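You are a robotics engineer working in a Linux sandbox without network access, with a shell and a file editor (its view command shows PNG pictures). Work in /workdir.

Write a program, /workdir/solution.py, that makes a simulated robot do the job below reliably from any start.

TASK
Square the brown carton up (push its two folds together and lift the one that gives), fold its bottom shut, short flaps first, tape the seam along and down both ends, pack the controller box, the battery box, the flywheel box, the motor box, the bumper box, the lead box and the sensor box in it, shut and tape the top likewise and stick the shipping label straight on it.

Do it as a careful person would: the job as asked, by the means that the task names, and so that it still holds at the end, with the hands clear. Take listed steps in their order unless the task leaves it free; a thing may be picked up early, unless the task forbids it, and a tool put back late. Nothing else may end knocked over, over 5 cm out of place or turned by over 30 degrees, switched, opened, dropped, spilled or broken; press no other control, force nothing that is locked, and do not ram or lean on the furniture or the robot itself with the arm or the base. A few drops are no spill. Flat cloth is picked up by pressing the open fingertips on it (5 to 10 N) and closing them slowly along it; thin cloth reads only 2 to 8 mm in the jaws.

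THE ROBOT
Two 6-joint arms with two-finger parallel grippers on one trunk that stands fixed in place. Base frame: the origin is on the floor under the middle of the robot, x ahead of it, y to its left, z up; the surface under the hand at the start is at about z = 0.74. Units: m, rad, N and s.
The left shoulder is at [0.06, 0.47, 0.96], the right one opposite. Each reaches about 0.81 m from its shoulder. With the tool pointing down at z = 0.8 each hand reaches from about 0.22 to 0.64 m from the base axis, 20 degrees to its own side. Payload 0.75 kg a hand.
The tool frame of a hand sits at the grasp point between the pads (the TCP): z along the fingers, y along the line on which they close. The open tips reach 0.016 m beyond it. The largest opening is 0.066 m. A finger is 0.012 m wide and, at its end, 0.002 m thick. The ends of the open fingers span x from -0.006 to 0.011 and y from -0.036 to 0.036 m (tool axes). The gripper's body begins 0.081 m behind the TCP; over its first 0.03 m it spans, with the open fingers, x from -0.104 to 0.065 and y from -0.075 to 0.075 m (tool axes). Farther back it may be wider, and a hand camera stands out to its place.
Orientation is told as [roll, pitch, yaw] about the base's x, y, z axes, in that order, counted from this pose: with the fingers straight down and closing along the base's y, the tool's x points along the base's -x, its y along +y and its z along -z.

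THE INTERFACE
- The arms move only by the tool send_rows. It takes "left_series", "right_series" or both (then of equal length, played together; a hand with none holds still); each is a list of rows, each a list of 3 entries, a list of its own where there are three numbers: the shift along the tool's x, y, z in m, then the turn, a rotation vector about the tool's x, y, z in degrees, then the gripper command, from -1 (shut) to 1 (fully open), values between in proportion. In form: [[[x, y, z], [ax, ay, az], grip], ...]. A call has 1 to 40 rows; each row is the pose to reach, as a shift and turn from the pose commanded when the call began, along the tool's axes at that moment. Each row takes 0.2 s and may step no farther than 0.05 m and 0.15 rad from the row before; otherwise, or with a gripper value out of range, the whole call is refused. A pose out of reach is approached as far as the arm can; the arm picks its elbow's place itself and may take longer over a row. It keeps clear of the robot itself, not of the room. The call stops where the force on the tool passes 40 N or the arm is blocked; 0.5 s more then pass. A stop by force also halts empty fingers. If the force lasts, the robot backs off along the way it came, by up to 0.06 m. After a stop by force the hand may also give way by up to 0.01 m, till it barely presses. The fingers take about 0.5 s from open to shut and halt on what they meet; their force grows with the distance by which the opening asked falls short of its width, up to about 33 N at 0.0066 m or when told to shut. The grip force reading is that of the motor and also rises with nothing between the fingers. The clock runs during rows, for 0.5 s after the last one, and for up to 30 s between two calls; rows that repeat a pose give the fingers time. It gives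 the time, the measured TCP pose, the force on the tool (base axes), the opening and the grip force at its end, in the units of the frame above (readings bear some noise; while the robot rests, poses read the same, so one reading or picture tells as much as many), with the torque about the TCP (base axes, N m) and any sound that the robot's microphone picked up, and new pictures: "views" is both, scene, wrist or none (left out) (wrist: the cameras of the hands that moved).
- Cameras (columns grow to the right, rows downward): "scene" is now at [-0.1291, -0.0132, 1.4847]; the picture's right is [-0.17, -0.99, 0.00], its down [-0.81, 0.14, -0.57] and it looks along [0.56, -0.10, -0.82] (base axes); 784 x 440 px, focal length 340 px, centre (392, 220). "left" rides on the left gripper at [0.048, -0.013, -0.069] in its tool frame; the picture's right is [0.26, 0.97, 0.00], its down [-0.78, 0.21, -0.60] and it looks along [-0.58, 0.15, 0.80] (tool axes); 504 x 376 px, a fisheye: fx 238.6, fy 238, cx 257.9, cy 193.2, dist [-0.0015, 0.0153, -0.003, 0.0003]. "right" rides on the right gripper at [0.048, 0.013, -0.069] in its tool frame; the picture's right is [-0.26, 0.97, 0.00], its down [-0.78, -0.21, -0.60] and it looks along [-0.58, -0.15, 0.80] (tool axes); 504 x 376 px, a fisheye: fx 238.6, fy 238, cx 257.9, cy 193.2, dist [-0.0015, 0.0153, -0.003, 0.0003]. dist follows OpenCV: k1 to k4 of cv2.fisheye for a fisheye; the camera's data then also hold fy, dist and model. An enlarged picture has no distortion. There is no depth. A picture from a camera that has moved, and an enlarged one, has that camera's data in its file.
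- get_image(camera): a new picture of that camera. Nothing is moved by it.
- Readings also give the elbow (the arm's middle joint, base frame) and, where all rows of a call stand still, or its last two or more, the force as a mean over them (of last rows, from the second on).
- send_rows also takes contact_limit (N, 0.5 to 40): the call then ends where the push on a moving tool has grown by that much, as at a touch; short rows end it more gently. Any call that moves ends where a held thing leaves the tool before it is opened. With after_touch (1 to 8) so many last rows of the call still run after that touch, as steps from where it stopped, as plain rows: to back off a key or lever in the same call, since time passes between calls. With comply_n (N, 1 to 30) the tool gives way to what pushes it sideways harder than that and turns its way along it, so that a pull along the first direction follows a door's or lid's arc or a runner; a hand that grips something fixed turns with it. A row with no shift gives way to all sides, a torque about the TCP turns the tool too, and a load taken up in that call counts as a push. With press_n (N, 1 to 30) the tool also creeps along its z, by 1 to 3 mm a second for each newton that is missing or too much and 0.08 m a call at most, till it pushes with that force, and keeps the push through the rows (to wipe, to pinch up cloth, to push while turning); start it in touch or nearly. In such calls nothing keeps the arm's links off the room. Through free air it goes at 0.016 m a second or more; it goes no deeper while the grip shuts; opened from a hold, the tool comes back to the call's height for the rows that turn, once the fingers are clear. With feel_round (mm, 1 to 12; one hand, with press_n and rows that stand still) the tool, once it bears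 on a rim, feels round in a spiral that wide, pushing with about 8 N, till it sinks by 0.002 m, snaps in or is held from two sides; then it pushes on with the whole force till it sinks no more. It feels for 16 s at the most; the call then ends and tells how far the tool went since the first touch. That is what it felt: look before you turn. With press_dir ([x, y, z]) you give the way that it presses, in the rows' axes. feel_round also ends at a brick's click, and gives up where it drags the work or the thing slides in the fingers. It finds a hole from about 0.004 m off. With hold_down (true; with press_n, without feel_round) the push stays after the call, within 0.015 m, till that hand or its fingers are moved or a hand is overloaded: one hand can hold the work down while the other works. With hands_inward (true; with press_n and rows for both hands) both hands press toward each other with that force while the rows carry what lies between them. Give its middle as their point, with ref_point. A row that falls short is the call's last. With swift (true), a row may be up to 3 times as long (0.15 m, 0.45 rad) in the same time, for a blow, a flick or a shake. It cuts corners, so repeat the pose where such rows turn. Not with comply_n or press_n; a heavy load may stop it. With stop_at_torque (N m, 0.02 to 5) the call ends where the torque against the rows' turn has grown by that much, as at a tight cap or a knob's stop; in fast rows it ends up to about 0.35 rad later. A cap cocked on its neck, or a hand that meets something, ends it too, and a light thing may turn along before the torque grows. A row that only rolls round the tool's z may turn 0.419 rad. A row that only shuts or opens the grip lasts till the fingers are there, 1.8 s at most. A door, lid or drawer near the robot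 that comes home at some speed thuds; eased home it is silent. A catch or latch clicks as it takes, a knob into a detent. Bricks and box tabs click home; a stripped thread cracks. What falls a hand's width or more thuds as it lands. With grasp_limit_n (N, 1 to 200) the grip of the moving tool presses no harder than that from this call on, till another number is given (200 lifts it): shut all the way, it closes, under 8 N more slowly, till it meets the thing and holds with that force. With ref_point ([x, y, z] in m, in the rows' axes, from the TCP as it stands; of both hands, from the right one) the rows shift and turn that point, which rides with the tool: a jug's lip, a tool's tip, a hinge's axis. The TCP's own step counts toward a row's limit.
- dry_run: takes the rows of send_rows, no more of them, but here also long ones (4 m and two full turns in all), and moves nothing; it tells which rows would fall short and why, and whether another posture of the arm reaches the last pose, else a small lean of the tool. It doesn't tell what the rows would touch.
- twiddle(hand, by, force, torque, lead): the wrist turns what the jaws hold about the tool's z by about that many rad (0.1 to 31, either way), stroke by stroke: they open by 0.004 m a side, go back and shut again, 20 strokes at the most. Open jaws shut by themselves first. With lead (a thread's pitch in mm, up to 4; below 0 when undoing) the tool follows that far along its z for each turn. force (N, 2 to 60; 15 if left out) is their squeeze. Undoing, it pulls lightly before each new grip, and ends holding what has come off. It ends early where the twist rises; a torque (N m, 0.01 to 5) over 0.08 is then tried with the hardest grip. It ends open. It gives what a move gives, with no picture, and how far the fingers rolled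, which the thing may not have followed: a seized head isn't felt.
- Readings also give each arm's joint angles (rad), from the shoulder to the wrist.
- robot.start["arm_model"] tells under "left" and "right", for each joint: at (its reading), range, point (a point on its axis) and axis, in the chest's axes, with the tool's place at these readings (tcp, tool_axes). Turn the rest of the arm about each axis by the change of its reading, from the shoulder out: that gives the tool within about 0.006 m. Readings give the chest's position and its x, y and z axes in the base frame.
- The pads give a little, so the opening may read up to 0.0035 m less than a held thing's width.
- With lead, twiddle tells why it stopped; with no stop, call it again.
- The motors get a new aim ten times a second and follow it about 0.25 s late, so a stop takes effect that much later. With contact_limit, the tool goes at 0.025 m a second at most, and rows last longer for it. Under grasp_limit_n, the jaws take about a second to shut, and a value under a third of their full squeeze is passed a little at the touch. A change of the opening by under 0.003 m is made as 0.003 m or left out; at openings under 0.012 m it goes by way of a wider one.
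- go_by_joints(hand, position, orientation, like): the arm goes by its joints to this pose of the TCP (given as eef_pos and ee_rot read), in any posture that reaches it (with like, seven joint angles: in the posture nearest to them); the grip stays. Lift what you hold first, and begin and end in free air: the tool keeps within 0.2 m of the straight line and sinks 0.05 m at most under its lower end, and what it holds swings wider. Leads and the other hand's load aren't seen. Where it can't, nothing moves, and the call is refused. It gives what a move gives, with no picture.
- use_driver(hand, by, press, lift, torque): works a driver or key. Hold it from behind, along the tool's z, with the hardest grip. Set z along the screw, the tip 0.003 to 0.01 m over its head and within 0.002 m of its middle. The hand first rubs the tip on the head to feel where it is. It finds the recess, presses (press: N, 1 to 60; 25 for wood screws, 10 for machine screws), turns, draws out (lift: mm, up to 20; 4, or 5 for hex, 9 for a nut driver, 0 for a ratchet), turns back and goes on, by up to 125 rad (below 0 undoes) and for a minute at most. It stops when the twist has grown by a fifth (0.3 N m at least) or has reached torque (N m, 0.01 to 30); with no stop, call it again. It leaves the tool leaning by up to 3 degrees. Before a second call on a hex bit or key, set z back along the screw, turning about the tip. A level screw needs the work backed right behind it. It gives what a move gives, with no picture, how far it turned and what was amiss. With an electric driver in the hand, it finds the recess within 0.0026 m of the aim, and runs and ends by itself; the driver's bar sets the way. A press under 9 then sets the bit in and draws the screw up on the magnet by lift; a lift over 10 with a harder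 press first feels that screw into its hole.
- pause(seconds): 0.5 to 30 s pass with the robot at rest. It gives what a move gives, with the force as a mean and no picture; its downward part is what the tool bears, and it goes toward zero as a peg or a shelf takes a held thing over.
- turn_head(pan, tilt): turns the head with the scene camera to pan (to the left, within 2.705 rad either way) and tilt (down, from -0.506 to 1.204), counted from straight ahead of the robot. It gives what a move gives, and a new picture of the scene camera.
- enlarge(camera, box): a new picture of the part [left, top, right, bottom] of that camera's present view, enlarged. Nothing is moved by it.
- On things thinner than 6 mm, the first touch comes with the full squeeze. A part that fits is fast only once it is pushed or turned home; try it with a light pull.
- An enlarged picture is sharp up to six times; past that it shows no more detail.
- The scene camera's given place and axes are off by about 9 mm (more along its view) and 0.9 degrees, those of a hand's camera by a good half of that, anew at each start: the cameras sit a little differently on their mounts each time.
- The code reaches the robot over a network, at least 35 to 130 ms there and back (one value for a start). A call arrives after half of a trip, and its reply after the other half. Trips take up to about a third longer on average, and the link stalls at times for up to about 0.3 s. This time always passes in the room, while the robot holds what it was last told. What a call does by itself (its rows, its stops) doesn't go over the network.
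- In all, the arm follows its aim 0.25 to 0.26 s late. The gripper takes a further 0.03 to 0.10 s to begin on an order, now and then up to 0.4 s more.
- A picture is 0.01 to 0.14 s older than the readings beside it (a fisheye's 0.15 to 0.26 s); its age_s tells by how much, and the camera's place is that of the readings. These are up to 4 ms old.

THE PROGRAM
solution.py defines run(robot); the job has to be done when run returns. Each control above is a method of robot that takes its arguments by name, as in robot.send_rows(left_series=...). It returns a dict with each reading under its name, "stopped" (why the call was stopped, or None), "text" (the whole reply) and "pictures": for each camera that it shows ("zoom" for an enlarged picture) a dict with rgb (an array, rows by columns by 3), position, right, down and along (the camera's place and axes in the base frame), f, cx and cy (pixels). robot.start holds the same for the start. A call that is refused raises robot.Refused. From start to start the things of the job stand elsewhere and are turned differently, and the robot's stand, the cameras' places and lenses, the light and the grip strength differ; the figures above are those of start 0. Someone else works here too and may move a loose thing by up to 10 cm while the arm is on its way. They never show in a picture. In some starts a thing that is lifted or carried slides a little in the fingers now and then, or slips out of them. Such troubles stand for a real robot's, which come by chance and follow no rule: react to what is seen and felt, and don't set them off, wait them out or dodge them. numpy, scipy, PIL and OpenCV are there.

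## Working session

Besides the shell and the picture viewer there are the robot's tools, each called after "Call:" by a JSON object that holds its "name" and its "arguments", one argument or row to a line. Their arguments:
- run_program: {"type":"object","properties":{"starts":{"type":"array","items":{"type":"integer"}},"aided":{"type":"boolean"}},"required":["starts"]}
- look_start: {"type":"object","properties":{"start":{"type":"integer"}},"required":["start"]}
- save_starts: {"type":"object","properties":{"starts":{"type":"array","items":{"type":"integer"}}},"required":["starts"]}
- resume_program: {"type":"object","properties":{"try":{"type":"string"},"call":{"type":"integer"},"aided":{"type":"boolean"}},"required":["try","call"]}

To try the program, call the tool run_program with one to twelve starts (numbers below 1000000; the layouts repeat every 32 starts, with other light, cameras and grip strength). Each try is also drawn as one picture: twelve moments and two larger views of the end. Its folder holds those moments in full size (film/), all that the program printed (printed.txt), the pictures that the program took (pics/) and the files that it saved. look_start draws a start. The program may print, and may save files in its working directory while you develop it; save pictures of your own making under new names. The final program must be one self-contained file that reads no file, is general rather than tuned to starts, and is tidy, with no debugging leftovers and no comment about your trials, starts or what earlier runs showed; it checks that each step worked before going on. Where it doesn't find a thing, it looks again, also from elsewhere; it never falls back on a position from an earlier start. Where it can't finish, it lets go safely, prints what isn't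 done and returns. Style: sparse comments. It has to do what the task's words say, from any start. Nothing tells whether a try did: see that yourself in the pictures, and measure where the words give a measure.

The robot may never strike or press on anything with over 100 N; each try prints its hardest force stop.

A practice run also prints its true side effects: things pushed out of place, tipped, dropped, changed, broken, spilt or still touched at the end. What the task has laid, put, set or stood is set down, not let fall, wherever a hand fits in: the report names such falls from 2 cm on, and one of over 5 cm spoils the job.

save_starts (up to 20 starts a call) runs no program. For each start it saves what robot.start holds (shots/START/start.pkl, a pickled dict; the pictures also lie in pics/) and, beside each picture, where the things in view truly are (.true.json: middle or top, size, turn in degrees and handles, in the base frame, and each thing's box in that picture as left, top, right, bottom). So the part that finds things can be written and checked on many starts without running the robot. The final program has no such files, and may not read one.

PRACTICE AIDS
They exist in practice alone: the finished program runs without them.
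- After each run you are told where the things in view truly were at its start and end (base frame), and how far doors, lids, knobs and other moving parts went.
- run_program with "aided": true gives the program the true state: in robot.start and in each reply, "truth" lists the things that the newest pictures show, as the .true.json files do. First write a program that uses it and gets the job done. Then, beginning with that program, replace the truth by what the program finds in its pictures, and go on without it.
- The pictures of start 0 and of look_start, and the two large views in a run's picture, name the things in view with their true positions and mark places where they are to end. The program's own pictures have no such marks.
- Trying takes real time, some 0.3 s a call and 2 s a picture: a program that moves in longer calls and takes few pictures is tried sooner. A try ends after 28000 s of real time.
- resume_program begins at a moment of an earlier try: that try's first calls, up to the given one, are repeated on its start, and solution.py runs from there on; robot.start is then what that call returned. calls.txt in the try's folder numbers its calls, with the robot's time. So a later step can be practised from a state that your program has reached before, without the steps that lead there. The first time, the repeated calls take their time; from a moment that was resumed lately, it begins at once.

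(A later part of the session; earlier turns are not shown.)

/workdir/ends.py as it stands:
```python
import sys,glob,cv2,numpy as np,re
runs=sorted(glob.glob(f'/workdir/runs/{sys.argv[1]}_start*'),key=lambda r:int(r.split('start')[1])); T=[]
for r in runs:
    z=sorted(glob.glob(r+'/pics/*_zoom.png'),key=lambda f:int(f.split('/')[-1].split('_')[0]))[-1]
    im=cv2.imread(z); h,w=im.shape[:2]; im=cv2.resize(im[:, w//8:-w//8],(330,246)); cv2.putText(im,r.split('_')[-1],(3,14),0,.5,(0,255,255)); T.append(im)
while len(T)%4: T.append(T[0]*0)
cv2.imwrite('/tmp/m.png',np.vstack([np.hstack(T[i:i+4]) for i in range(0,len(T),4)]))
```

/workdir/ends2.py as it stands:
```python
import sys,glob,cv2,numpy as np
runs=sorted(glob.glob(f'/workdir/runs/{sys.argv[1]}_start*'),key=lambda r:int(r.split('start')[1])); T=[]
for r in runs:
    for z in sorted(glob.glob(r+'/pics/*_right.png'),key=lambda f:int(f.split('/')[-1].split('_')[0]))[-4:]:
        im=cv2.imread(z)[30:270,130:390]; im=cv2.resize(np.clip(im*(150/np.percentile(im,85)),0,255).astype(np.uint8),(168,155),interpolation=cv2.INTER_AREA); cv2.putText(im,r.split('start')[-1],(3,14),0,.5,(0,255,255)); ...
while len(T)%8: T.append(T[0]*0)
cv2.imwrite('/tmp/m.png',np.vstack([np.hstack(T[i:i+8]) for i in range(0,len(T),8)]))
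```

Call:
{"name": "run_program", "arguments": {
  "starts": [142,143,144,145,146,147,148,149,150,151,152,153]
}}

```text
start 142: the program ran to its end; ended at 1964 s after 983 calls; force stops 0; side effects: none; picture: runs/153_start142/film.png
truly, at the start (base frame, m): brown carton middle [0.344, -0.066, 0.742], turned -82.0 degrees; controller box middle [0.47, 0.224, 0.752], turned 98.0 degrees; brown carton inside top [0.3, -0.072, 0.828], turned -82.0 degrees; battery box middle [0.416, 0.322, 0.756], turned -162.0 degrees; flywheel box middle [0.523, 0.024, 0.75], turned 83.0 degrees; motor box middle [0.339, 0.158, 0.759], turned 9.0 degrees; bumper box middle [0.587, 0.307, 0.754], turned -113.0 degrees; lead box middle [0.552, 0.134, 0.753], turned -170.0 degrees; sensor box middle [0.289, 0.304, 0.751], turned -79.0 degrees; shipping label middle [0.734, -0.302, 0.815], turned -80.0 degrees; brown carton left bottom flap middle [0.25, -0.043, 0.749], turned to 0.0 degrees (shut 90.0, open 0.0); brown carton front bottom flap middle [0.251, -0.078, 0.742], turned to 0.0 degrees (shut 90.0, open 0.0); brown carton left wall middle [0.339, -0.031, 0.749], turned to 2.0 degrees (shut 90.0, open 0.0); brown carton left top flap middle [0.428, -0.019, 0.749], turned to 0.0 degrees (shut 90.0, open 0.0); brown carton back bottom flap middle [0.274, -0.247, 0.752], turned to 0.0 degrees (shut 90.0, open 0.0); brown carton front top flap middle [0.437, -0.053, 0.742], turned to 0.0 degrees (shut 90.0, open 0.0)
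truly, at the end (base frame, m): brown carton middle [0.45, 0.006, 0.792], turned -65.0 degrees; controller box middle [0.337, 0.034, 0.759], turned 116.0 degrees; brown carton inside top [0.371, -0.031, 0.748], turned -65.0 degrees; battery box middle [0.338, 0.033, 0.787], turned 115.0 degrees; flywheel box middle [0.37, -0.032, 0.753], turned 26.0 degrees; motor box middle [0.371, -0.033, 0.782], turned 116.0 degrees; bumper box middle [0.401, -0.099, 0.761], turned 115.0 degrees; lead box middle [0.401, -0.103, 0.788], turned -66.0 degrees; sensor box middle [0.371, -0.033, 0.812], turned -154.0 degrees; shipping label middle [0.408, -0.011, 0.845], turned 24.0 degrees; red tape gun middle [0.445, -0.504, 0.769], turned 23.0 degrees
truly, parts that move: brown carton left bottom flap turns from 90 (shut) to 0 (open) degrees: 0 at the start, -0.6 to 154.4 on the way, 89.7 at the end; brown carton front bottom flap turns from 90 (shut) to 0 (open) degrees: 0 at the start, -0.3 to 90.4 on the way, 90 at the end; brown carton left wall turns from 90 (shut) to 0 (open) degrees: 2 at the start, 2 to 95.3 on the way, 91.7 at the end; brown carton left top flap turns from 90 (shut) to 0 (open) degrees: 0 at the start, 0 to 105.2 on the way, 89.9 at the end; brown carton back bottom flap turns from 90 (shut) to 0 (open) degrees: 0 at the start, -0.4 to 90.4 on the way, 90 at the end; brown carton front top flap turns from 90 (shut) to 0 (open) degrees: 0 at the start, -0.3 to 90.3 on the way, 90.2 at the end; brown carton back wall turns from 90 (shut) to 0 (open) degrees: 178 at the start, 45 to 178 on the way, 88.3 at the end; brown carton back top flap turns from 90 (shut) to 0 (open) degrees: 0 at the start, 0 to 90.3 on the way, 89.9 at the end
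The carton is packed, taped and labelled.

start 143: the program ran to its end; ended at 2046 s after 1084 calls; force stops 0; side effects: none; picture: runs/153_start143/film.png
truly, at the start (base frame, m): brown carton middle [0.417, -0.005, 0.742], turned -90.0 degrees; controller box middle [0.618, 0.073, 0.752], turned 86.0 degrees; brown carton inside top [0.372, -0.005, 0.828], turned -90.0 degrees; battery box middle [0.416, 0.372, 0.756], turned -53.0 degrees; flywheel box middle [0.635, 0.187, 0.75], turned 124.0 degrees; motor box middle [0.302, 0.339, 0.759], turned 85.0 degrees; bumper box middle [0.543, 0.321, 0.754], turned 68.0 degrees; lead box middle [0.624, -0.093, 0.753], turned 159.0 degrees; sensor box middle [0.314, 0.257, 0.751], turned 73.0 degrees; shipping label middle [0.667, -0.29, 0.815], turned -90.0 degrees; brown carton back bottom flap middle [0.323, -0.175, 0.752], turned to 0.0 degrees (shut 90.0, open 0.0); brown carton back wall middle [0.417, -0.175, 0.752], turned to 178.0 degrees (shut 90.0, open 0.0); brown carton front bottom flap middle [0.323, -0.005, 0.742], turned to 0.0 degrees (shut 90.0, open 0.0); brown carton left bottom flap middle [0.327, 0.03, 0.749], turned to 0.0 degrees (shut 90.0, open 0.0); brown carton left wall middle [0.417, 0.03, 0.749], turned to 2.0 degrees (shut 90.0, open 0.0); brown carton back top flap middle [0.511, -0.175, 0.752], turned to 0.0 degrees (shut 90.0, open 0.0)
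truly, at the end (base frame, m): brown carton middle [0.459, 0.008, 0.792], turned -63.0 degrees; controller box middle [0.343, 0.041, 0.759], turned -65.0 degrees; brown carton inside top [0.381, -0.031, 0.748], turned -63.0 degrees; battery box middle [0.347, 0.033, 0.787], turned 116.0 degrees; flywheel box middle [0.381, -0.034, 0.753], turned 27.0 degrees; motor box middle [0.38, -0.033, 0.782], turned 118.0 degrees; bumper box middle [0.411, -0.095, 0.761], turned -64.0 degrees; lead box middle [0.411, -0.097, 0.788], turned -64.0 degrees; sensor box middle [0.381, -0.031, 0.812], turned -153.0 degrees; shipping label middle [0.412, -0.01, 0.845], turned 26.0 degrees; red tape gun middle [0.436, -0.404, 0.769], turned 6.0 degrees
truly, parts that move: brown carton back bottom flap turns from 90 (shut) to 0 (open) degrees: 0 at the start, -0.5 to 90.4 on the way, 90 at the end; brown carton back wall turns from 90 (shut) to 0 (open) degrees: 178 at the start, 45 to 178 on the way, 88 at the end; brown carton front bottom flap turns from 90 (shut) to 0 (open) degrees: 0 at the start, 0 to 90.4 on the way, 90 at the end; brown carton left bottom flap turns from 90 (shut) to 0 (open) degrees: 0 at the start, -1.2 to 153.9 on the way, 89.7 at the end; brown carton left wall turns from 90 (shut) to 0 (open) degrees: 2 at the start, 2 to 94.5 on the way, 92 at the end; brown carton back top flap turns from 90 (shut) to 0 (open) degrees: 0 at the start, -0.2 to 90.3 on the way, 90 at the end; brown carton left top flap turns from 90 (shut) to 0 (open) degrees: 0 at the start, -0.7 to 101.9 on the way, 89.9 at the end; brown carton right bottom flap turns from 90 (shut) to 0 (open) degrees: -0 at the start, -0.3 to 154.5 on the way, 89.7 at the end
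The carton is packed, taped and labelled.

start 144: the program ran to its end; ended at 2421 s after 1254 calls; force stops 4, the hardest at 40 N; side effects: none; picture: runs/153_start144/film.png
truly, at the start (base frame, m): brown carton middle [0.43, 0.028, 0.742], turned -87.0 degrees; controller box middle [0.382, 0.239, 0.752], turned 6.0 degrees; brown carton inside top [0.386, 0.025, 0.828], turned -87.0 degrees; battery box middle [0.265, 0.237, 0.756], turned 140.0 degrees; flywheel box middle [0.482, 0.298, 0.75], turned -176.0 degrees; motor box middle [0.438, 0.459, 0.759], turned 129.0 degrees; bumper box middle [0.573, 0.382, 0.754], turned 130.0 degrees; lead box middle [0.569, 0.287, 0.753], turned -131.0 degrees; sensor box middle [0.308, 0.329, 0.751], turned 23.0 degrees; shipping label middle [0.667, -0.217, 0.815], turned -88.0 degrees; brown carton left bottom flap middle [0.338, 0.058, 0.749], turned to 0.0 degrees (shut 90.0, open 0.0); brown carton front bottom flap middle [0.336, 0.023, 0.742], turned to 0.0 degrees (shut 90.0, open 0.0); brown carton left wall middle [0.428, 0.063, 0.749], turned to 2.0 degrees (shut 90.0, open 0.0); brown carton back bottom flap middle [0.347, -0.147, 0.752], turned to 0.0 degrees (shut 90.0, open 0.0); brown carton left top flap middle [0.518, 0.069, 0.749], turned to 0.0 degrees (shut 90.0, open 0.0); brown carton back wall middle [0.44, -0.141, 0.752], turned to 178.0 degrees (shut 90.0, open 0.0)
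truly, at the end (base frame, m): brown carton middle [0.441, 0.007, 0.792], turned -63.0 degrees; controller box middle [0.329, 0.036, 0.759], turned 116.0 degrees; brown carton inside top [0.364, -0.032, 0.748], turned -63.0 degrees; battery box middle [0.33, 0.034, 0.787], turned -64.0 degrees; flywheel box middle [0.362, -0.035, 0.753], turned -63.0 degrees; motor box middle [0.362, -0.034, 0.782], turned -153.0 degrees; bumper box middle [0.393, -0.097, 0.761], turned 116.0 degrees; lead box middle [0.395, -0.098, 0.788], turned 117.0 degrees; sensor box middle [0.362, -0.03, 0.812], turned -153.0 degrees; shipping label middle [0.397, -0.011, 0.845], turned 27.0 degrees; red tape gun middle [0.416, -0.356, 0.769], turned 0.0 degrees
truly, parts that move: brown carton left bottom flap turns from 90 (shut) to 0 (open) degrees: 0 at the start, -1 to 148.1 on the way, 89.7 at the end; brown carton front bottom flap turns from 90 (shut) to 0 (open) degrees: 0 at the start, -0.1 to 90.4 on the way, 90 at the end; brown carton left wall turns from 90 (shut) to 0 (open) degrees: 2 at the start, 2 to 95.1 on the way, 92 at the end; brown carton back bottom flap turns from 90 (shut) to 0 (open) degrees: 0 at the start, -0.3 to 90.3 on the way, 90 at the end; brown carton left top flap turns from 90 (shut) to 0 (open) degrees: 0 at the start, -0.4 to 107.7 on the way, 89.9 at the end; brown carton back wall turns from 90 (shut) to 0 (open) degrees: 178 at the start, 45 to 178 on the way, 88 at the end; brown carton right bottom flap turns from 90 (shut) to 0 (open) degrees: -0 at the start, -2.9 to 154.5 on the way, 89.7 at the end; brown carton front top flap turns from 90 (shut) to 0 (open) degrees: 0 at the start, -0.5 to 90.3 on the way, 90.2 at the end
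The carton is packed, taped and labelled.

start 145: the program ran to its end; ended at 2130 s after 1084 calls; force stops 0; side effects: none; picture: runs/153_start145/film.png
truly, at the start (base frame, m): brown carton middle [0.417, -0.055, 0.742], turned -90.0 degrees; controller box middle [0.416, 0.117, 0.752], turned -9.0 degrees; brown carton inside top [0.372, -0.055, 0.828], turned -90.0 degrees; battery box middle [0.423, 0.321, 0.756], turned -61.0 degrees; flywheel box middle [0.373, 0.203, 0.75], turned 140.0 degrees; motor box middle [0.284, 0.179, 0.759], turned 173.0 degrees; bumper box middle [0.58, 0.295, 0.754], turned 54.0 degrees; lead box middle [0.572, 0.169, 0.753], turned 13.0 degrees; sensor box middle [0.631, 0.06, 0.751], turned -124.0 degrees; shipping label middle [0.667, -0.34, 0.815], turned -90.0 degrees; brown carton front bottom flap middle [0.323, -0.055, 0.742], turned to 0.0 degrees (shut 90.0, open 0.0); brown carton left bottom flap middle [0.327, -0.02, 0.749], turned to 0.0 degrees (shut 90.0, open 0.0); brown carton left wall middle [0.417, -0.02, 0.749], turned to 2.0 degrees (shut 90.0, open 0.0); brown carton back bottom flap middle [0.323, -0.225, 0.752], turned to 0.0 degrees (shut 90.0, open 0.0); brown carton left top flap middle [0.507, -0.02, 0.749], turned to 0.0 degrees (shut 90.0, open 0.0); brown carton back wall middle [0.417, -0.225, 0.752], turned to 178.0 degrees (shut 90.0, open 0.0)
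truly, at the end (base frame, m): brown carton middle [0.45, 0.002, 0.792], turned -64.0 degrees; controller box middle [0.341, 0.03, 0.759], turned 116.0 degrees; brown carton inside top [0.372, -0.035, 0.748], turned -64.0 degrees; battery box middle [0.342, 0.028, 0.787], turned 116.0 degrees; flywheel box middle [0.373, -0.036, 0.753], turned -155.0 degrees; motor box middle [0.369, -0.041, 0.782], turned -154.0 degrees; bumper box middle [0.404, -0.101, 0.761], turned -64.0 degrees; lead box middle [0.402, -0.102, 0.788], turned -64.0 degrees; sensor box middle [0.374, -0.038, 0.812], turned 26.0 degrees; shipping label middle [0.407, -0.015, 0.845], turned 25.0 degrees; red tape gun middle [0.433, -0.453, 0.769], turned 7.0 degrees
truly, parts that move: brown carton front bottom flap turns from 90 (shut) to 0 (open) degrees: 0 at the start, -0.2 to 90.4 on the way, 90 at the end; brown carton left bottom flap turns from 90 (shut) to 0 (open) degrees: 0 at the start, 0 to 151.3 on the way, 89.7 at the end; brown carton left wall turns from 90 (shut) to 0 (open) degrees: 2 at the start, 2 to 92.8 on the way, 91.8 at the end; brown carton back bottom flap turns from 90 (shut) to 0 (open) degrees: 0 at the start, -0.2 to 90.4 on the way, 90 at the end; brown carton left top flap turns from 90 (shut) to 0 (open) degrees: 0 at the start, -0.8 to 107.2 on the way, 89.9 at the end; brown carton back wall turns from 90 (shut) to 0 (open) degrees: 178 at the start, 45 to 178 on the way, 88.2 at the end; brown carton right bottom flap turns from 90 (shut) to 0 (open) degrees: -0 at the start, -1.9 to 154 on the way, 89.7 at the end; brown carton front top flap turns from 90 (shut) to 0 (open) degrees: 0 at the start, -1.3 to 90.3 on the way, 90.2 at the end
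The carton is packed, taped and labelled.

start 146: the program ran to its end; ended at 1970 s after 951 calls; force stops 0; side effects: none; picture: runs/153_start146/film.png
truly, at the start (base frame, m): brown carton middle [0.43, 0.044, 0.742], turned -94.0 degrees; controller box middle [0.581, 0.421, 0.752], turned -50.0 degrees; brown carton inside top [0.385, 0.047, 0.828], turned -94.0 degrees; battery box middle [0.39, 0.246, 0.756], turned 25.0 degrees; flywheel box middle [0.384, 0.362, 0.75], turned -84.0 degrees; motor box middle [0.303, 0.332, 0.759], turned -162.0 degrees; bumper box middle [0.474, 0.473, 0.754], turned -105.0 degrees; lead box middle [0.644, 0.131, 0.753], turned -128.0 degrees; sensor box middle [0.52, 0.328, 0.751], turned -20.0 degrees; shipping label middle [0.708, -0.206, 0.815], turned -105.0 degrees; brown carton back bottom flap middle [0.326, -0.12, 0.752], turned to 0.0 degrees (shut 90.0, open 0.0); brown carton front bottom flap middle [0.336, 0.05, 0.742], turned to 0.0 degrees (shut 90.0, open 0.0); brown carton left bottom flap middle [0.342, 0.085, 0.749], turned to 0.0 degrees (shut 90.0, open 0.0); brown carton left wall middle [0.432, 0.079, 0.749], turned to 2.0 degrees (shut 90.0, open 0.0); brown carton back wall middle [0.419, -0.125, 0.752], turned to 178.0 degrees (shut 90.0, open 0.0); brown carton left top flap middle [0.522, 0.074, 0.749], turned to 0.0 degrees (shut 90.0, open 0.0)
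truly, at the end (base frame, m): brown carton middle [0.445, 0.011, 0.792], turned -61.0 degrees; controller box middle [0.33, 0.035, 0.759], turned 120.0 degrees; brown carton inside top [0.369, -0.031, 0.748], turned -61.0 degrees; battery box middle [0.333, 0.035, 0.787], turned -62.0 degrees; flywheel box middle [0.369, -0.034, 0.753], turned 29.0 degrees; motor box middle [0.368, -0.032, 0.782], turned 120.0 degrees; bumper box middle [0.404, -0.097, 0.761], turned -61.0 degrees; lead box middle [0.402, -0.094, 0.788], turned -61.0 degrees; sensor box middle [0.368, -0.032, 0.812], turned 29.0 degrees; shipping label middle [0.401, -0.008, 0.845], turned 29.0 degrees; red tape gun middle [0.446, -0.321, 0.769], turned -8.0 degrees
truly, parts that move: brown carton back bottom flap turns from 90 (shut) to 0 (open) degrees: 0 at the start, 0 to 90.3 on the way, 90 at the end; brown carton front bottom flap turns from 90 (shut) to 0 (open) degrees: 0 at the start, -0.2 to 90.4 on the way, 90 at the end; brown carton left bottom flap turns from 90 (shut) to 0 (open) degrees: 0 at the start, -0.2 to 151.3 on the way, 89.7 at the end; brown carton left wall turns from 90 (shut) to 0 (open) degrees: 2 at the start, 2 to 94.1 on the way, 91.9 at the end; brown carton back wall turns from 90 (shut) to 0 (open) degrees: 178 at the start, 45 to 178 on the way, 88.1 at the end; brown carton left top flap turns from 90 (shut) to 0 (open) degrees: 0 at the start, 0 to 105.4 on the way, 89.9 at the end; brown carton back top flap turns from 90 (shut) to 0 (open) degrees: 0 at the start, 0 to 90.3 on the way, 89.9 at the end; brown carton front top flap turns from 90 (shut) to 0 (open) degrees: 0 at the start, -0.8 to 90.3 on the way, 90.2 at the end
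The carton is packed, taped and labelled.

start 147: the program ran to its end; ended at 1983 s after 1003 calls; force stops 0; side effects: none; picture: runs/153_start147/film.png
truly, at the start (base frame, m): brown carton middle [0.387, -0.07, 0.742], turned -86.0 degrees; controller box middle [0.351, 0.132, 0.752], turned 172.0 degrees; brown carton inside top [0.342, -0.073, 0.828], turned -86.0 degrees; battery box middle [0.527, 0.158, 0.756], turned 140.0 degrees; flywheel box middle [0.608, -0.109, 0.75], turned -21.0 degrees; motor box middle [0.377, 0.212, 0.759], turned 175.0 degrees; bumper box middle [0.551, 0.299, 0.754], turned -69.0 degrees; lead box middle [0.633, 0.152, 0.753], turned -56.0 degrees; sensor box middle [0.468, 0.353, 0.751], turned 34.0 degrees; shipping label middle [0.738, -0.342, 0.815], turned -100.0 degrees; brown carton back wall middle [0.398, -0.24, 0.752], turned to 178.0 degrees (shut 90.0, open 0.0); brown carton left wall middle [0.385, -0.035, 0.749], turned to 2.0 degrees (shut 90.0, open 0.0); brown carton back bottom flap middle [0.304, -0.246, 0.752], turned to 0.0 degrees (shut 90.0, open 0.0); brown carton back top flap middle [0.491, -0.234, 0.752], turned to 0.0 degrees (shut 90.0, open 0.0); brown carton front bottom flap middle [0.293, -0.076, 0.742], turned to 0.0 degrees (shut 90.0, open 0.0); brown carton front top flap middle [0.481, -0.064, 0.742], turned to 0.0 degrees (shut 90.0, open 0.0)
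truly, at the end (base frame, m): brown carton middle [0.445, 0.01, 0.792], turned -64.0 degrees; controller box middle [0.334, 0.042, 0.759], turned 117.0 degrees; brown carton inside top [0.367, -0.027, 0.748], turned -64.0 degrees; battery box middle [0.334, 0.038, 0.787], turned -64.0 degrees; flywheel box middle [0.365, -0.027, 0.753], turned 25.0 degrees; motor box middle [0.365, -0.026, 0.782], turned -64.0 degrees; bumper box middle [0.397, -0.092, 0.761], turned -64.0 degrees; lead box middle [0.399, -0.096, 0.788], turned 115.0 degrees; sensor box middle [0.366, -0.028, 0.812], turned -154.0 degrees; shipping label middle [0.402, -0.006, 0.845], turned 25.0 degrees; red tape gun middle [0.495, -0.472, 0.769], turned 28.0 degrees
truly, parts that move: brown carton back wall turns from 90 (shut) to 0 (open) degrees: 178 at the start, 45 to 178 on the way, 88.1 at the end; brown carton left wall turns from 90 (shut) to 0 (open) degrees: 2 at the start, 2 to 94.1 on the way, 91.9 at the end; brown carton back bottom flap turns from 90 (shut) to 0 (open) degrees: 0 at the start, -1.5 to 90.3 on the way, 90 at the end; brown carton back top flap turns from 90 (shut) to 0 (open) degrees: 0 at the start, -0.6 to 90.3 on the way, 89.9 at the end; brown carton front bottom flap turns from 90 (shut) to 0 (open) degrees: 0 at the start, -1 to 90.4 on the way, 90 at the end; brown carton front top flap turns from 90 (shut) to 0 (open) degrees: 0 at the start, -1.4 to 90.3 on the way, 90.2 at the end; brown carton right bottom flap turns from 90 (shut) to 0 (open) degrees: -0 at the start, -0.9 to 153.8 on the way, 89.7 at the end; brown carton left top flap turns from 90 (shut) to 0 (open) degrees: 0 at the start, 0 to 104 on the way, 90 at the end
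The carton is packed, taped and labelled.

start 148: the program ran to its end; ended at 1942 s after 970 calls; force stops 0; side effects: none; picture: runs/153_start148/film.png
truly, at the start (base frame, m): brown carton middle [0.496, -0.028, 0.742], turned -92.0 degrees; controller box middle [0.562, 0.157, 0.752], turned -98.0 degrees; brown carton inside top [0.452, -0.027, 0.828], turned -92.0 degrees; battery box middle [0.473, 0.286, 0.756], turned -98.0 degrees; flywheel box middle [0.591, 0.299, 0.75], turned -29.0 degrees; motor box middle [0.306, 0.152, 0.759], turned -30.0 degrees; bumper box middle [0.448, 0.177, 0.754], turned -45.0 degrees; lead box middle [0.647, 0.18, 0.753], turned 112.0 degrees; sensor box middle [0.319, 0.242, 0.751], turned -82.0 degrees; shipping label middle [0.741, -0.242, 0.815], turned -88.0 degrees; brown carton left bottom flap middle [0.407, 0.01, 0.749], turned to 0.0 degrees (shut 90.0, open 0.0); brown carton left wall middle [0.497, 0.007, 0.749], turned to 2.0 degrees (shut 90.0, open 0.0); brown carton front bottom flap middle [0.402, -0.025, 0.742], turned to 0.0 degrees (shut 90.0, open 0.0); brown carton back bottom flap middle [0.398, -0.195, 0.752], turned to 0.0 degrees (shut 90.0, open 0.0); brown carton left top flap middle [0.587, 0.005, 0.749], turned to 0.0 degrees (shut 90.0, open 0.0); brown carton front top flap middle [0.59, -0.03, 0.742], turned to 0.0 degrees (shut 90.0, open 0.0)
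truly, at the end (base frame, m): brown carton middle [0.449, 0.004, 0.792], turned -64.0 degrees; controller box middle [0.336, 0.034, 0.759], turned 117.0 degrees; brown carton inside top [0.371, -0.034, 0.748], turned -64.0 degrees; battery box middle [0.336, 0.032, 0.787], turned -64.0 degrees; flywheel box middle [0.37, -0.033, 0.753], turned 116.0 degrees; motor box middle [0.371, -0.033, 0.782], turned 26.0 degrees; bumper box middle [0.402, -0.101, 0.761], turned 115.0 degrees; lead box middle [0.403, -0.101, 0.788], turned -64.0 degrees; sensor box middle [0.371, -0.037, 0.812], turned 26.0 degrees; shipping label middle [0.407, -0.014, 0.845], turned 26.0 degrees; red tape gun middle [0.436, -0.434, 0.769], turned -3.0 degrees
truly, parts that move: brown carton left bottom flap turns from 90 (shut) to 0 (open) degrees: 0 at the start, -0.6 to 152.7 on the way, 89.7 at the end; brown carton left wall turns from 90 (shut) to 0 (open) degrees: 2 at the start, 2 to 94.2 on the way, 92 at the end; brown carton front bottom flap turns from 90 (shut) to 0 (open) degrees: 0 at the start, -0.2 to 90.4 on the way, 90 at the end; brown carton back bottom flap turns from 90 (shut) to 0 (open) degrees: 0 at the start, -0.1 to 90.3 on the way, 90 at the end; brown carton left top flap turns from 90 (shut) to 0 (open) degrees: 0 at the start, -0.8 to 103.9 on the way, 89.9 at the end; brown carton front top flap turns from 90 (shut) to 0 (open) degrees: 0 at the start, -0.5 to 90.3 on the way, 90.2 at the end; brown carton back wall turns from 90 (shut) to 0 (open) degrees: 178 at the start, 45 to 178 on the way, 88 at the end; brown carton right bottom flap turns from 90 (shut) to 0 (open) degrees: -0 at the start, -1.1 to 154.4 on the way, 89.7 at the end
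The carton is packed, taped and labelled.

start 149: the program ran to its end; ended at 2196 s after 1103 calls; force stops 0; side effects: none; picture: runs/153_start149/film.png
truly, at the start (base frame, m): controller box middle [0.665, 0.241, 0.752], turned 156.0 degrees; brown carton inside top [0.35, -0.138, 0.828], turned -84.0 degrees; battery box middle [0.362, 0.234, 0.756], turned -113.0 degrees; flywheel box middle [0.604, -0.122, 0.75], turned -20.0 degrees; motor box middle [0.286, 0.107, 0.759], turned 107.0 degrees; bumper box middle [0.399, 0.078, 0.754], turned 85.0 degrees; lead box middle [0.592, 0.14, 0.753], turned -17.0 degrees; sensor box middle [0.595, -0.032, 0.751], turned 137.0 degrees; shipping label middle [0.712, -0.375, 0.815], turned -118.0 degrees; brown carton left bottom flap middle [0.302, -0.108, 0.749], turned to 0.0 degrees (shut 90.0, open 0.0); brown carton front bottom flap middle [0.301, -0.144, 0.742], turned to 0.0 degrees (shut 90.0, open 0.0); brown carton left wall middle [0.391, -0.099, 0.749], turned to 2.0 degrees (shut 90.0, open 0.0); brown carton back bottom flap middle [0.319, -0.313, 0.752], turned to 0.0 degrees (shut 90.0, open 0.0); brown carton back wall middle [0.413, -0.303, 0.752], turned to 178.0 degrees (shut 90.0, open 0.0); brown carton left top flap middle [0.481, -0.089, 0.749], turned to 0.0 degrees (shut 90.0, open 0.0); brown carton front top flap middle [0.488, -0.124, 0.742], turned to 0.0 degrees (shut 90.0, open 0.0)
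truly, at the end (base frame, m): brown carton middle [0.45, 0.006, 0.792], turned -64.0 degrees; controller box middle [0.338, 0.038, 0.759], turned -65.0 degrees; brown carton inside top [0.372, -0.031, 0.748], turned -64.0 degrees; battery box middle [0.337, 0.038, 0.787], turned -65.0 degrees; flywheel box middle [0.374, -0.035, 0.755], turned -155.0 degrees; motor box middle [0.37, -0.025, 0.784], turned 115.0 degrees; bumper box middle [0.404, -0.098, 0.761], turned 115.0 degrees; lead box middle [0.406, -0.1, 0.788], turned -65.0 degrees; sensor box middle [0.371, -0.025, 0.814], turned 25.0 degrees; shipping label middle [0.406, -0.011, 0.845], turned 25.0 degrees; red tape gun middle [0.477, -0.484, 0.769], turned -5.0 degrees
truly, parts that move: brown carton left bottom flap turns from 90 (shut) to 0 (open) degrees: 0 at the start, -1.5 to 153.2 on the way, 89.7 at the end; brown carton front bottom flap turns from 90 (shut) to 0 (open) degrees: 0 at the start, -0.9 to 90.4 on the way, 90 at the end; brown carton left wall turns from 90 (shut) to 0 (open) degrees: 2 at the start, 2 to 95.3 on the way, 91.9 at the end; brown carton back bottom flap turns from 90 (shut) to 0 (open) degrees: 0 at the start, -1.5 to 90.4 on the way, 90 at the end; brown carton back wall turns from 90 (shut) to 0 (open) degrees: 178 at the start, 45 to 178 on the way, 88.1 at the end; brown carton left top flap turns from 90 (shut) to 0 (open) degrees: 0 at the start, -0.3 to 102.5 on the way, 89.9 at the end; brown carton front top flap turns from 90 (shut) to 0 (open) degrees: 0 at the start, -1.4 to 90.3 on the way, 90.2 at the end; brown carton right bottom flap turns from 90 (shut) to 0 (open) degrees: -0 at the start, -0.2 to 154.3 on the way, 89.7 at the end
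The carton is packed, taped and labelled.

start 150: the program ran to its end; ended at 1997 s after 1000 calls; force stops 0; side effects: none; picture: runs/153_start150/film.png
truly, at the start (base frame, m): brown carton middle [0.423, -0.097, 0.742], turned -80.0 degrees; controller box middle [0.297, 0.32, 0.752], turned 102.0 degrees; brown carton inside top [0.379, -0.104, 0.828], turned -80.0 degrees; battery box middle [0.581, 0.065, 0.756], turned -154.0 degrees; flywheel box middle [0.384, 0.187, 0.75], turned -80.0 degrees; motor box middle [0.294, 0.232, 0.759], turned 176.0 degrees; bumper box middle [0.575, 0.171, 0.754], turned 161.0 degrees; lead box middle [0.562, 0.29, 0.753], turned 117.0 degrees; sensor box middle [0.482, 0.099, 0.751], turned -21.0 degrees; shipping label middle [0.728, -0.33, 0.815], turned -61.0 degrees; brown carton left bottom flap middle [0.329, -0.077, 0.749], turned to 0.0 degrees (shut 90.0, open 0.0); brown carton front bottom flap middle [0.331, -0.113, 0.742], turned to 0.0 degrees (shut 90.0, open 0.0); brown carton left wall middle [0.417, -0.062, 0.749], turned to 2.0 degrees (shut 90.0, open 0.0); brown carton back bottom flap middle [0.359, -0.28, 0.752], turned to 0.0 degrees (shut 90.0, open 0.0); brown carton back wall middle [0.452, -0.264, 0.752], turned to 178.0 degrees (shut 90.0, open 0.0); brown carton left top flap middle [0.506, -0.047, 0.749], turned to 0.0 degrees (shut 90.0, open 0.0)
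truly, at the end (base frame, m): brown carton middle [0.455, 0.002, 0.792], turned -64.0 degrees; controller box middle [0.343, 0.028, 0.759], turned -64.0 degrees; brown carton inside top [0.378, -0.037, 0.748], turned -64.0 degrees; battery box middle [0.343, 0.029, 0.787], turned -63.0 degrees; flywheel box middle [0.379, -0.04, 0.753], turned 27.0 degrees; motor box middle [0.376, -0.039, 0.782], turned -64.0 degrees; bumper box middle [0.411, -0.109, 0.761], turned 116.0 degrees; lead box middle [0.407, -0.106, 0.788], turned 116.0 degrees; sensor box middle [0.377, -0.038, 0.812], turned -154.0 degrees; shipping label middle [0.411, -0.016, 0.845], turned 26.0 degrees; red tape gun middle [0.42, -0.484, 0.769], turned -11.0 degrees
truly, parts that move: brown carton left bottom flap turns from 90 (shut) to 0 (open) degrees: 0 at the start, -0.4 to 154 on the way, 89.7 at the end; brown carton front bottom flap turns from 90 (shut) to 0 (open) degrees: 0 at the start, -0.3 to 90.4 on the way, 90 at the end; brown carton left wall turns from 90 (shut) to 0 (open) degrees: 2 at the start, 2 to 135 on the way, 92.1 at the end; brown carton back bottom flap turns from 90 (shut) to 0 (open) degrees: 0 at the start, -0.7 to 90.4 on the way, 90.1 at the end; brown carton back wall turns from 90 (shut) to 0 (open) degrees: 178 at the start, 45 to 178 on the way, 88 at the end; brown carton left top flap turns from 90 (shut) to 0 (open) degrees: 0 at the start, -0.5 to 109.8 on the way, 89.9 at the end; brown carton right bottom flap turns from 90 (shut) to 0 (open) degrees: -0 at the start, -0 to 154.8 on the way, 89.7 at the end; brown carton front top flap turns from 90 (shut) to 0 (open) degrees: 0 at the start, -0.7 to 90.3 on the way, 90.2 at the end
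The carton is packed, taped and labelled.

start 151: the program ran to its end; ended at 2089 s after 1048 calls; force stops 0; side effects: none; picture: runs/153_start151/film.png
truly, at the start (base frame, m): brown carton middle [0.417, -0.105, 0.742], turned -90.0 degrees; controller box middle [0.385, 0.13, 0.752], turned 87.0 degrees; brown carton inside top [0.372, -0.105, 0.828], turned -90.0 degrees; battery box middle [0.44, 0.241, 0.756], turned -60.0 degrees; flywheel box middle [0.621, 0.062, 0.75], turned -53.0 degrees; motor box middle [0.353, 0.263, 0.759], turned 11.0 degrees; bumper box middle [0.548, 0.226, 0.754], turned -31.0 degrees; lead box middle [0.513, 0.047, 0.753], turned 5.0 degrees; sensor box middle [0.614, -0.055, 0.751], turned -48.0 degrees; shipping label middle [0.667, -0.39, 0.815], turned -90.0 degrees; brown carton left bottom flap middle [0.327, -0.07, 0.749], turned to 0.0 degrees (shut 90.0, open 0.0); brown carton front bottom flap middle [0.323, -0.105, 0.742], turned to 0.0 degrees (shut 90.0, open 0.0); brown carton left wall middle [0.417, -0.07, 0.749], turned to 2.0 degrees (shut 90.0, open 0.0); brown carton back bottom flap middle [0.323, -0.275, 0.752], turned to 0.0 degrees (shut 90.0, open 0.0); brown carton back wall middle [0.417, -0.275, 0.752], turned to 178.0 degrees (shut 90.0, open 0.0); brown carton left top flap middle [0.507, -0.07, 0.749], turned to 0.0 degrees (shut 90.0, open 0.0)
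truly, at the end (base frame, m): brown carton middle [0.45, 0.006, 0.792], turned -65.0 degrees; controller box middle [0.337, 0.038, 0.759], turned 115.0 degrees; brown carton inside top [0.371, -0.031, 0.748], turned -65.0 degrees; battery box middle [0.337, 0.035, 0.787], turned -64.0 degrees; flywheel box middle [0.37, -0.033, 0.753], turned 25.0 degrees; motor box middle [0.373, -0.032, 0.782], turned 115.0 degrees; bumper box middle [0.402, -0.095, 0.761], turned -64.0 degrees; lead box middle [0.404, -0.098, 0.788], turned 115.0 degrees; sensor box middle [0.372, -0.035, 0.812], turned -155.0 degrees; shipping label middle [0.405, -0.012, 0.845], turned 26.0 degrees; red tape gun middle [0.441, -0.504, 0.769], turned 6.0 degrees
truly, parts that move: brown carton left bottom flap turns from 90 (shut) to 0 (open) degrees: 0 at the start, -1 to 150.3 on the way, 89.7 at the end; brown carton front bottom flap turns from 90 (shut) to 0 (open) degrees: 0 at the start, -0.4 to 90.4 on the way, 90 at the end; brown carton left wall turns from 90 (shut) to 0 (open) degrees: 2 at the start, 2 to 135 on the way, 91.6 at the end; brown carton back bottom flap turns from 90 (shut) to 0 (open) degrees: 0 at the start, -0.4 to 90.3 on the way, 90 at the end; brown carton back wall turns from 90 (shut) to 0 (open) degrees: 178 at the start, 45 to 178 on the way, 88.5 at the end; brown carton left top flap turns from 90 (shut) to 0 (open) degrees: 0 at the start, -0.2 to 107.9 on the way, 89.9 at the end; brown carton right bottom flap turns from 90 (shut) to 0 (open) degrees: -0 at the start, -1.1 to 154.6 on the way, 89.7 at the end; brown carton front top flap turns from 90 (shut) to 0 (open) degrees: 0 at the start, -1.5 to 90.3 on the way, 90.2 at the end
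The carton is packed, taped and labelled.

start 152: the program ran to its end; ended at 2011 s after 984 calls; force stops 0; side effects: none; picture: runs/153_start152/film.png
truly, at the start (base frame, m): controller box middle [0.65, 0.165, 0.752], turned -78.0 degrees; brown carton inside top [0.426, 0.038, 0.828], turned -112.0 degrees; battery box middle [0.309, 0.258, 0.756], turned 151.0 degrees; flywheel box middle [0.597, 0.356, 0.75], turned -126.0 degrees; motor box middle [0.295, 0.152, 0.759], turned 20.0 degrees; bumper box middle [0.469, 0.361, 0.754], turned 4.0 degrees; lead box middle [0.602, -0.204, 0.753], turned -1.0 degrees; sensor box middle [0.569, 0.23, 0.751], turned -103.0 degrees; shipping label middle [0.721, -0.312, 0.815], turned -89.0 degrees; brown carton back bottom flap middle [0.317, -0.101, 0.752], turned to 0.0 degrees (shut 90.0, open 0.0); brown carton left bottom flap middle [0.397, 0.088, 0.749], turned to 0.0 degrees (shut 90.0, open 0.0); brown carton back wall middle [0.404, -0.136, 0.752], turned to 178.0 degrees (shut 90.0, open 0.0); brown carton front bottom flap middle [0.38, 0.057, 0.742], turned to 0.0 degrees (shut 90.0, open 0.0); brown carton left wall middle [0.481, 0.054, 0.749], turned to 2.0 degrees (shut 90.0, open 0.0); brown carton back top flap middle [0.491, -0.171, 0.752], turned to 0.0 degrees (shut 90.0, open 0.0); brown carton front top flap middle [0.554, -0.014, 0.742], turned to 0.0 degrees (shut 90.0, open 0.0)
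truly, at the end (base frame, m): brown carton middle [0.451, 0.008, 0.792], turned -64.0 degrees; controller box middle [0.339, 0.032, 0.759], turned 117.0 degrees; brown carton inside top [0.373, -0.03, 0.748], turned -64.0 degrees; battery box middle [0.338, 0.034, 0.787], turned -63.0 degrees; flywheel box middle [0.37, -0.031, 0.753], turned 28.0 degrees; motor box middle [0.372, -0.035, 0.782], turned 117.0 degrees; bumper box middle [0.402, -0.097, 0.761], turned 116.0 degrees; lead box middle [0.403, -0.098, 0.788], turned 118.0 degrees; sensor box middle [0.371, -0.032, 0.812], turned 27.0 degrees; shipping label middle [0.406, -0.011, 0.845], turned 26.0 degrees; red tape gun middle [0.472, -0.417, 0.769], turned -4.0 degrees
truly, parts that move: brown carton back bottom flap turns from 90 (shut) to 0 (open) degrees: 0 at the start, 0 to 90.4 on the way, 90 at the end; brown carton left bottom flap turns from 90 (shut) to 0 (open) degrees: 0 at the start, -0.9 to 154.1 on the way, 89.7 at the end; brown carton back wall turns from 90 (shut) to 0 (open) degrees: 178 at the start, 45 to 178 on the way, 88 at the end; brown carton front bottom flap turns from 90 (shut) to 0 (open) degrees: 0 at the start, -0.3 to 90.4 on the way, 90 at the end; brown carton left wall turns from 90 (shut) to 0 (open) degrees: 2 at the start, 2 to 135 on the way, 92 at the end; brown carton back top flap turns from 90 (shut) to 0 (open) degrees: 0 at the start, -1.1 to 90.3 on the way, 90 at the end; brown carton front top flap turns from 90 (shut) to 0 (open) degrees: 0 at the start, -0.4 to 90.3 on the way, 90.2 at the end; brown carton right bottom flap turns from 90 (shut) to 0 (open) degrees: -0 at the start, -0.3 to 154.5 on the way, 89.7 at the end
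The carton is packed, taped and labelled.

start 153: the program ran to its end; ended at 2040 s after 1034 calls; force stops 0; side effects: none; picture: runs/153_start153/film.png
truly, at the start (base frame, m): controller box middle [0.411, 0.373, 0.752], turned 168.0 degrees; brown carton inside top [0.422, -0.005, 0.828], turned -90.0 degrees; battery box middle [0.361, 0.228, 0.756], turned 16.0 degrees; flywheel box middle [0.703, 0.179, 0.75], turned -179.0 degrees; motor box middle [0.448, 0.202, 0.759], turned -4.0 degrees; bumper box middle [0.67, 0.309, 0.754], turned 30.0 degrees; lead box middle [0.611, 0.164, 0.753], turned -140.0 degrees; sensor box middle [0.533, 0.296, 0.751], turned -47.0 degrees; shipping label middle [0.717, -0.29, 0.815], turned -90.0 degrees; brown carton front bottom flap middle [0.373, -0.005, 0.742], turned to 0.0 degrees (shut 90.0, open 0.0); brown carton back bottom flap middle [0.373, -0.175, 0.752], turned to 0.0 degrees (shut 90.0, open 0.0); brown carton left bottom flap middle [0.377, 0.03, 0.749], turned to 0.0 degrees (shut 90.0, open 0.0); brown carton back wall middle [0.467, -0.175, 0.752], turned to 178.0 degrees (shut 90.0, open 0.0); brown carton left wall middle [0.467, 0.03, 0.749], turned to 2.0 degrees (shut 90.0, open 0.0); brown carton left top flap middle [0.557, 0.03, 0.749], turned to 0.0 degrees (shut 90.0, open 0.0); brown carton front top flap middle [0.561, -0.005, 0.742], turned to 0.0 degrees (shut 90.0, open 0.0)
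truly, at the end (base frame, m): brown carton middle [0.488, 0.002, 0.792], turned -63.0 degrees; controller box middle [0.374, 0.029, 0.759], turned 118.0 degrees; brown carton inside top [0.411, -0.037, 0.748], turned -63.0 degrees; battery box middle [0.376, 0.03, 0.787], turned -64.0 degrees; flywheel box middle [0.409, -0.039, 0.753], turned -154.0 degrees; motor box middle [0.408, -0.035, 0.782], turned 117.0 degrees; bumper box middle [0.442, -0.107, 0.761], turned -66.0 degrees; lead box middle [0.439, -0.104, 0.788], turned -64.0 degrees; sensor box middle [0.409, -0.04, 0.812], turned 27.0 degrees; shipping label middle [0.443, -0.018, 0.845], turned 27.0 degrees; red tape gun middle [0.489, -0.404, 0.769], turned 5.0 degrees
truly, parts that move: brown carton front bottom flap turns from 90 (shut) to 0 (open) degrees: 0 at the start, 0 to 90.4 on the way, 90 at the end; brown carton back bottom flap turns from 90 (shut) to 0 (open) degrees: 0 at the start, -0.1 to 90.3 on the way, 90 at the end; brown carton left bottom flap turns from 90 (shut) to 0 (open) degrees: 0 at the start, -1 to 150.1 on the way, 89.7 at the end; brown carton back wall turns from 90 (shut) to 0 (open) degrees: 178 at the start, 45 to 178 on the way, 87.9 at the end; brown carton left wall turns from 90 (shut) to 0 (open) degrees: 2 at the start, 2 to 95.5 on the way, 92.1 at the end; brown carton left top flap turns from 90 (shut) to 0 (open) degrees: 0 at the start, -1 to 105.9 on the way, 89.8 at the end; brown carton front top flap turns from 90 (shut) to 0 (open) degrees: 0 at the start, -0.3 to 90.3 on the way, 90.1 at the end; brown carton right bottom flap turns from 90 (shut) to 0 (open) degrees: -0 at the start, -0.2 to 153.9 on the way, 89.7 at the end
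The carton is packed, taped and labelled.
```

```bash
cd /workdir && python3 ends.py 153 && cp /tmp/m.png /tmp/m1.png && python3 ends2.py 153 && cp /tmp/m.png /tmp/m2.png
```

```text
(no output)
```

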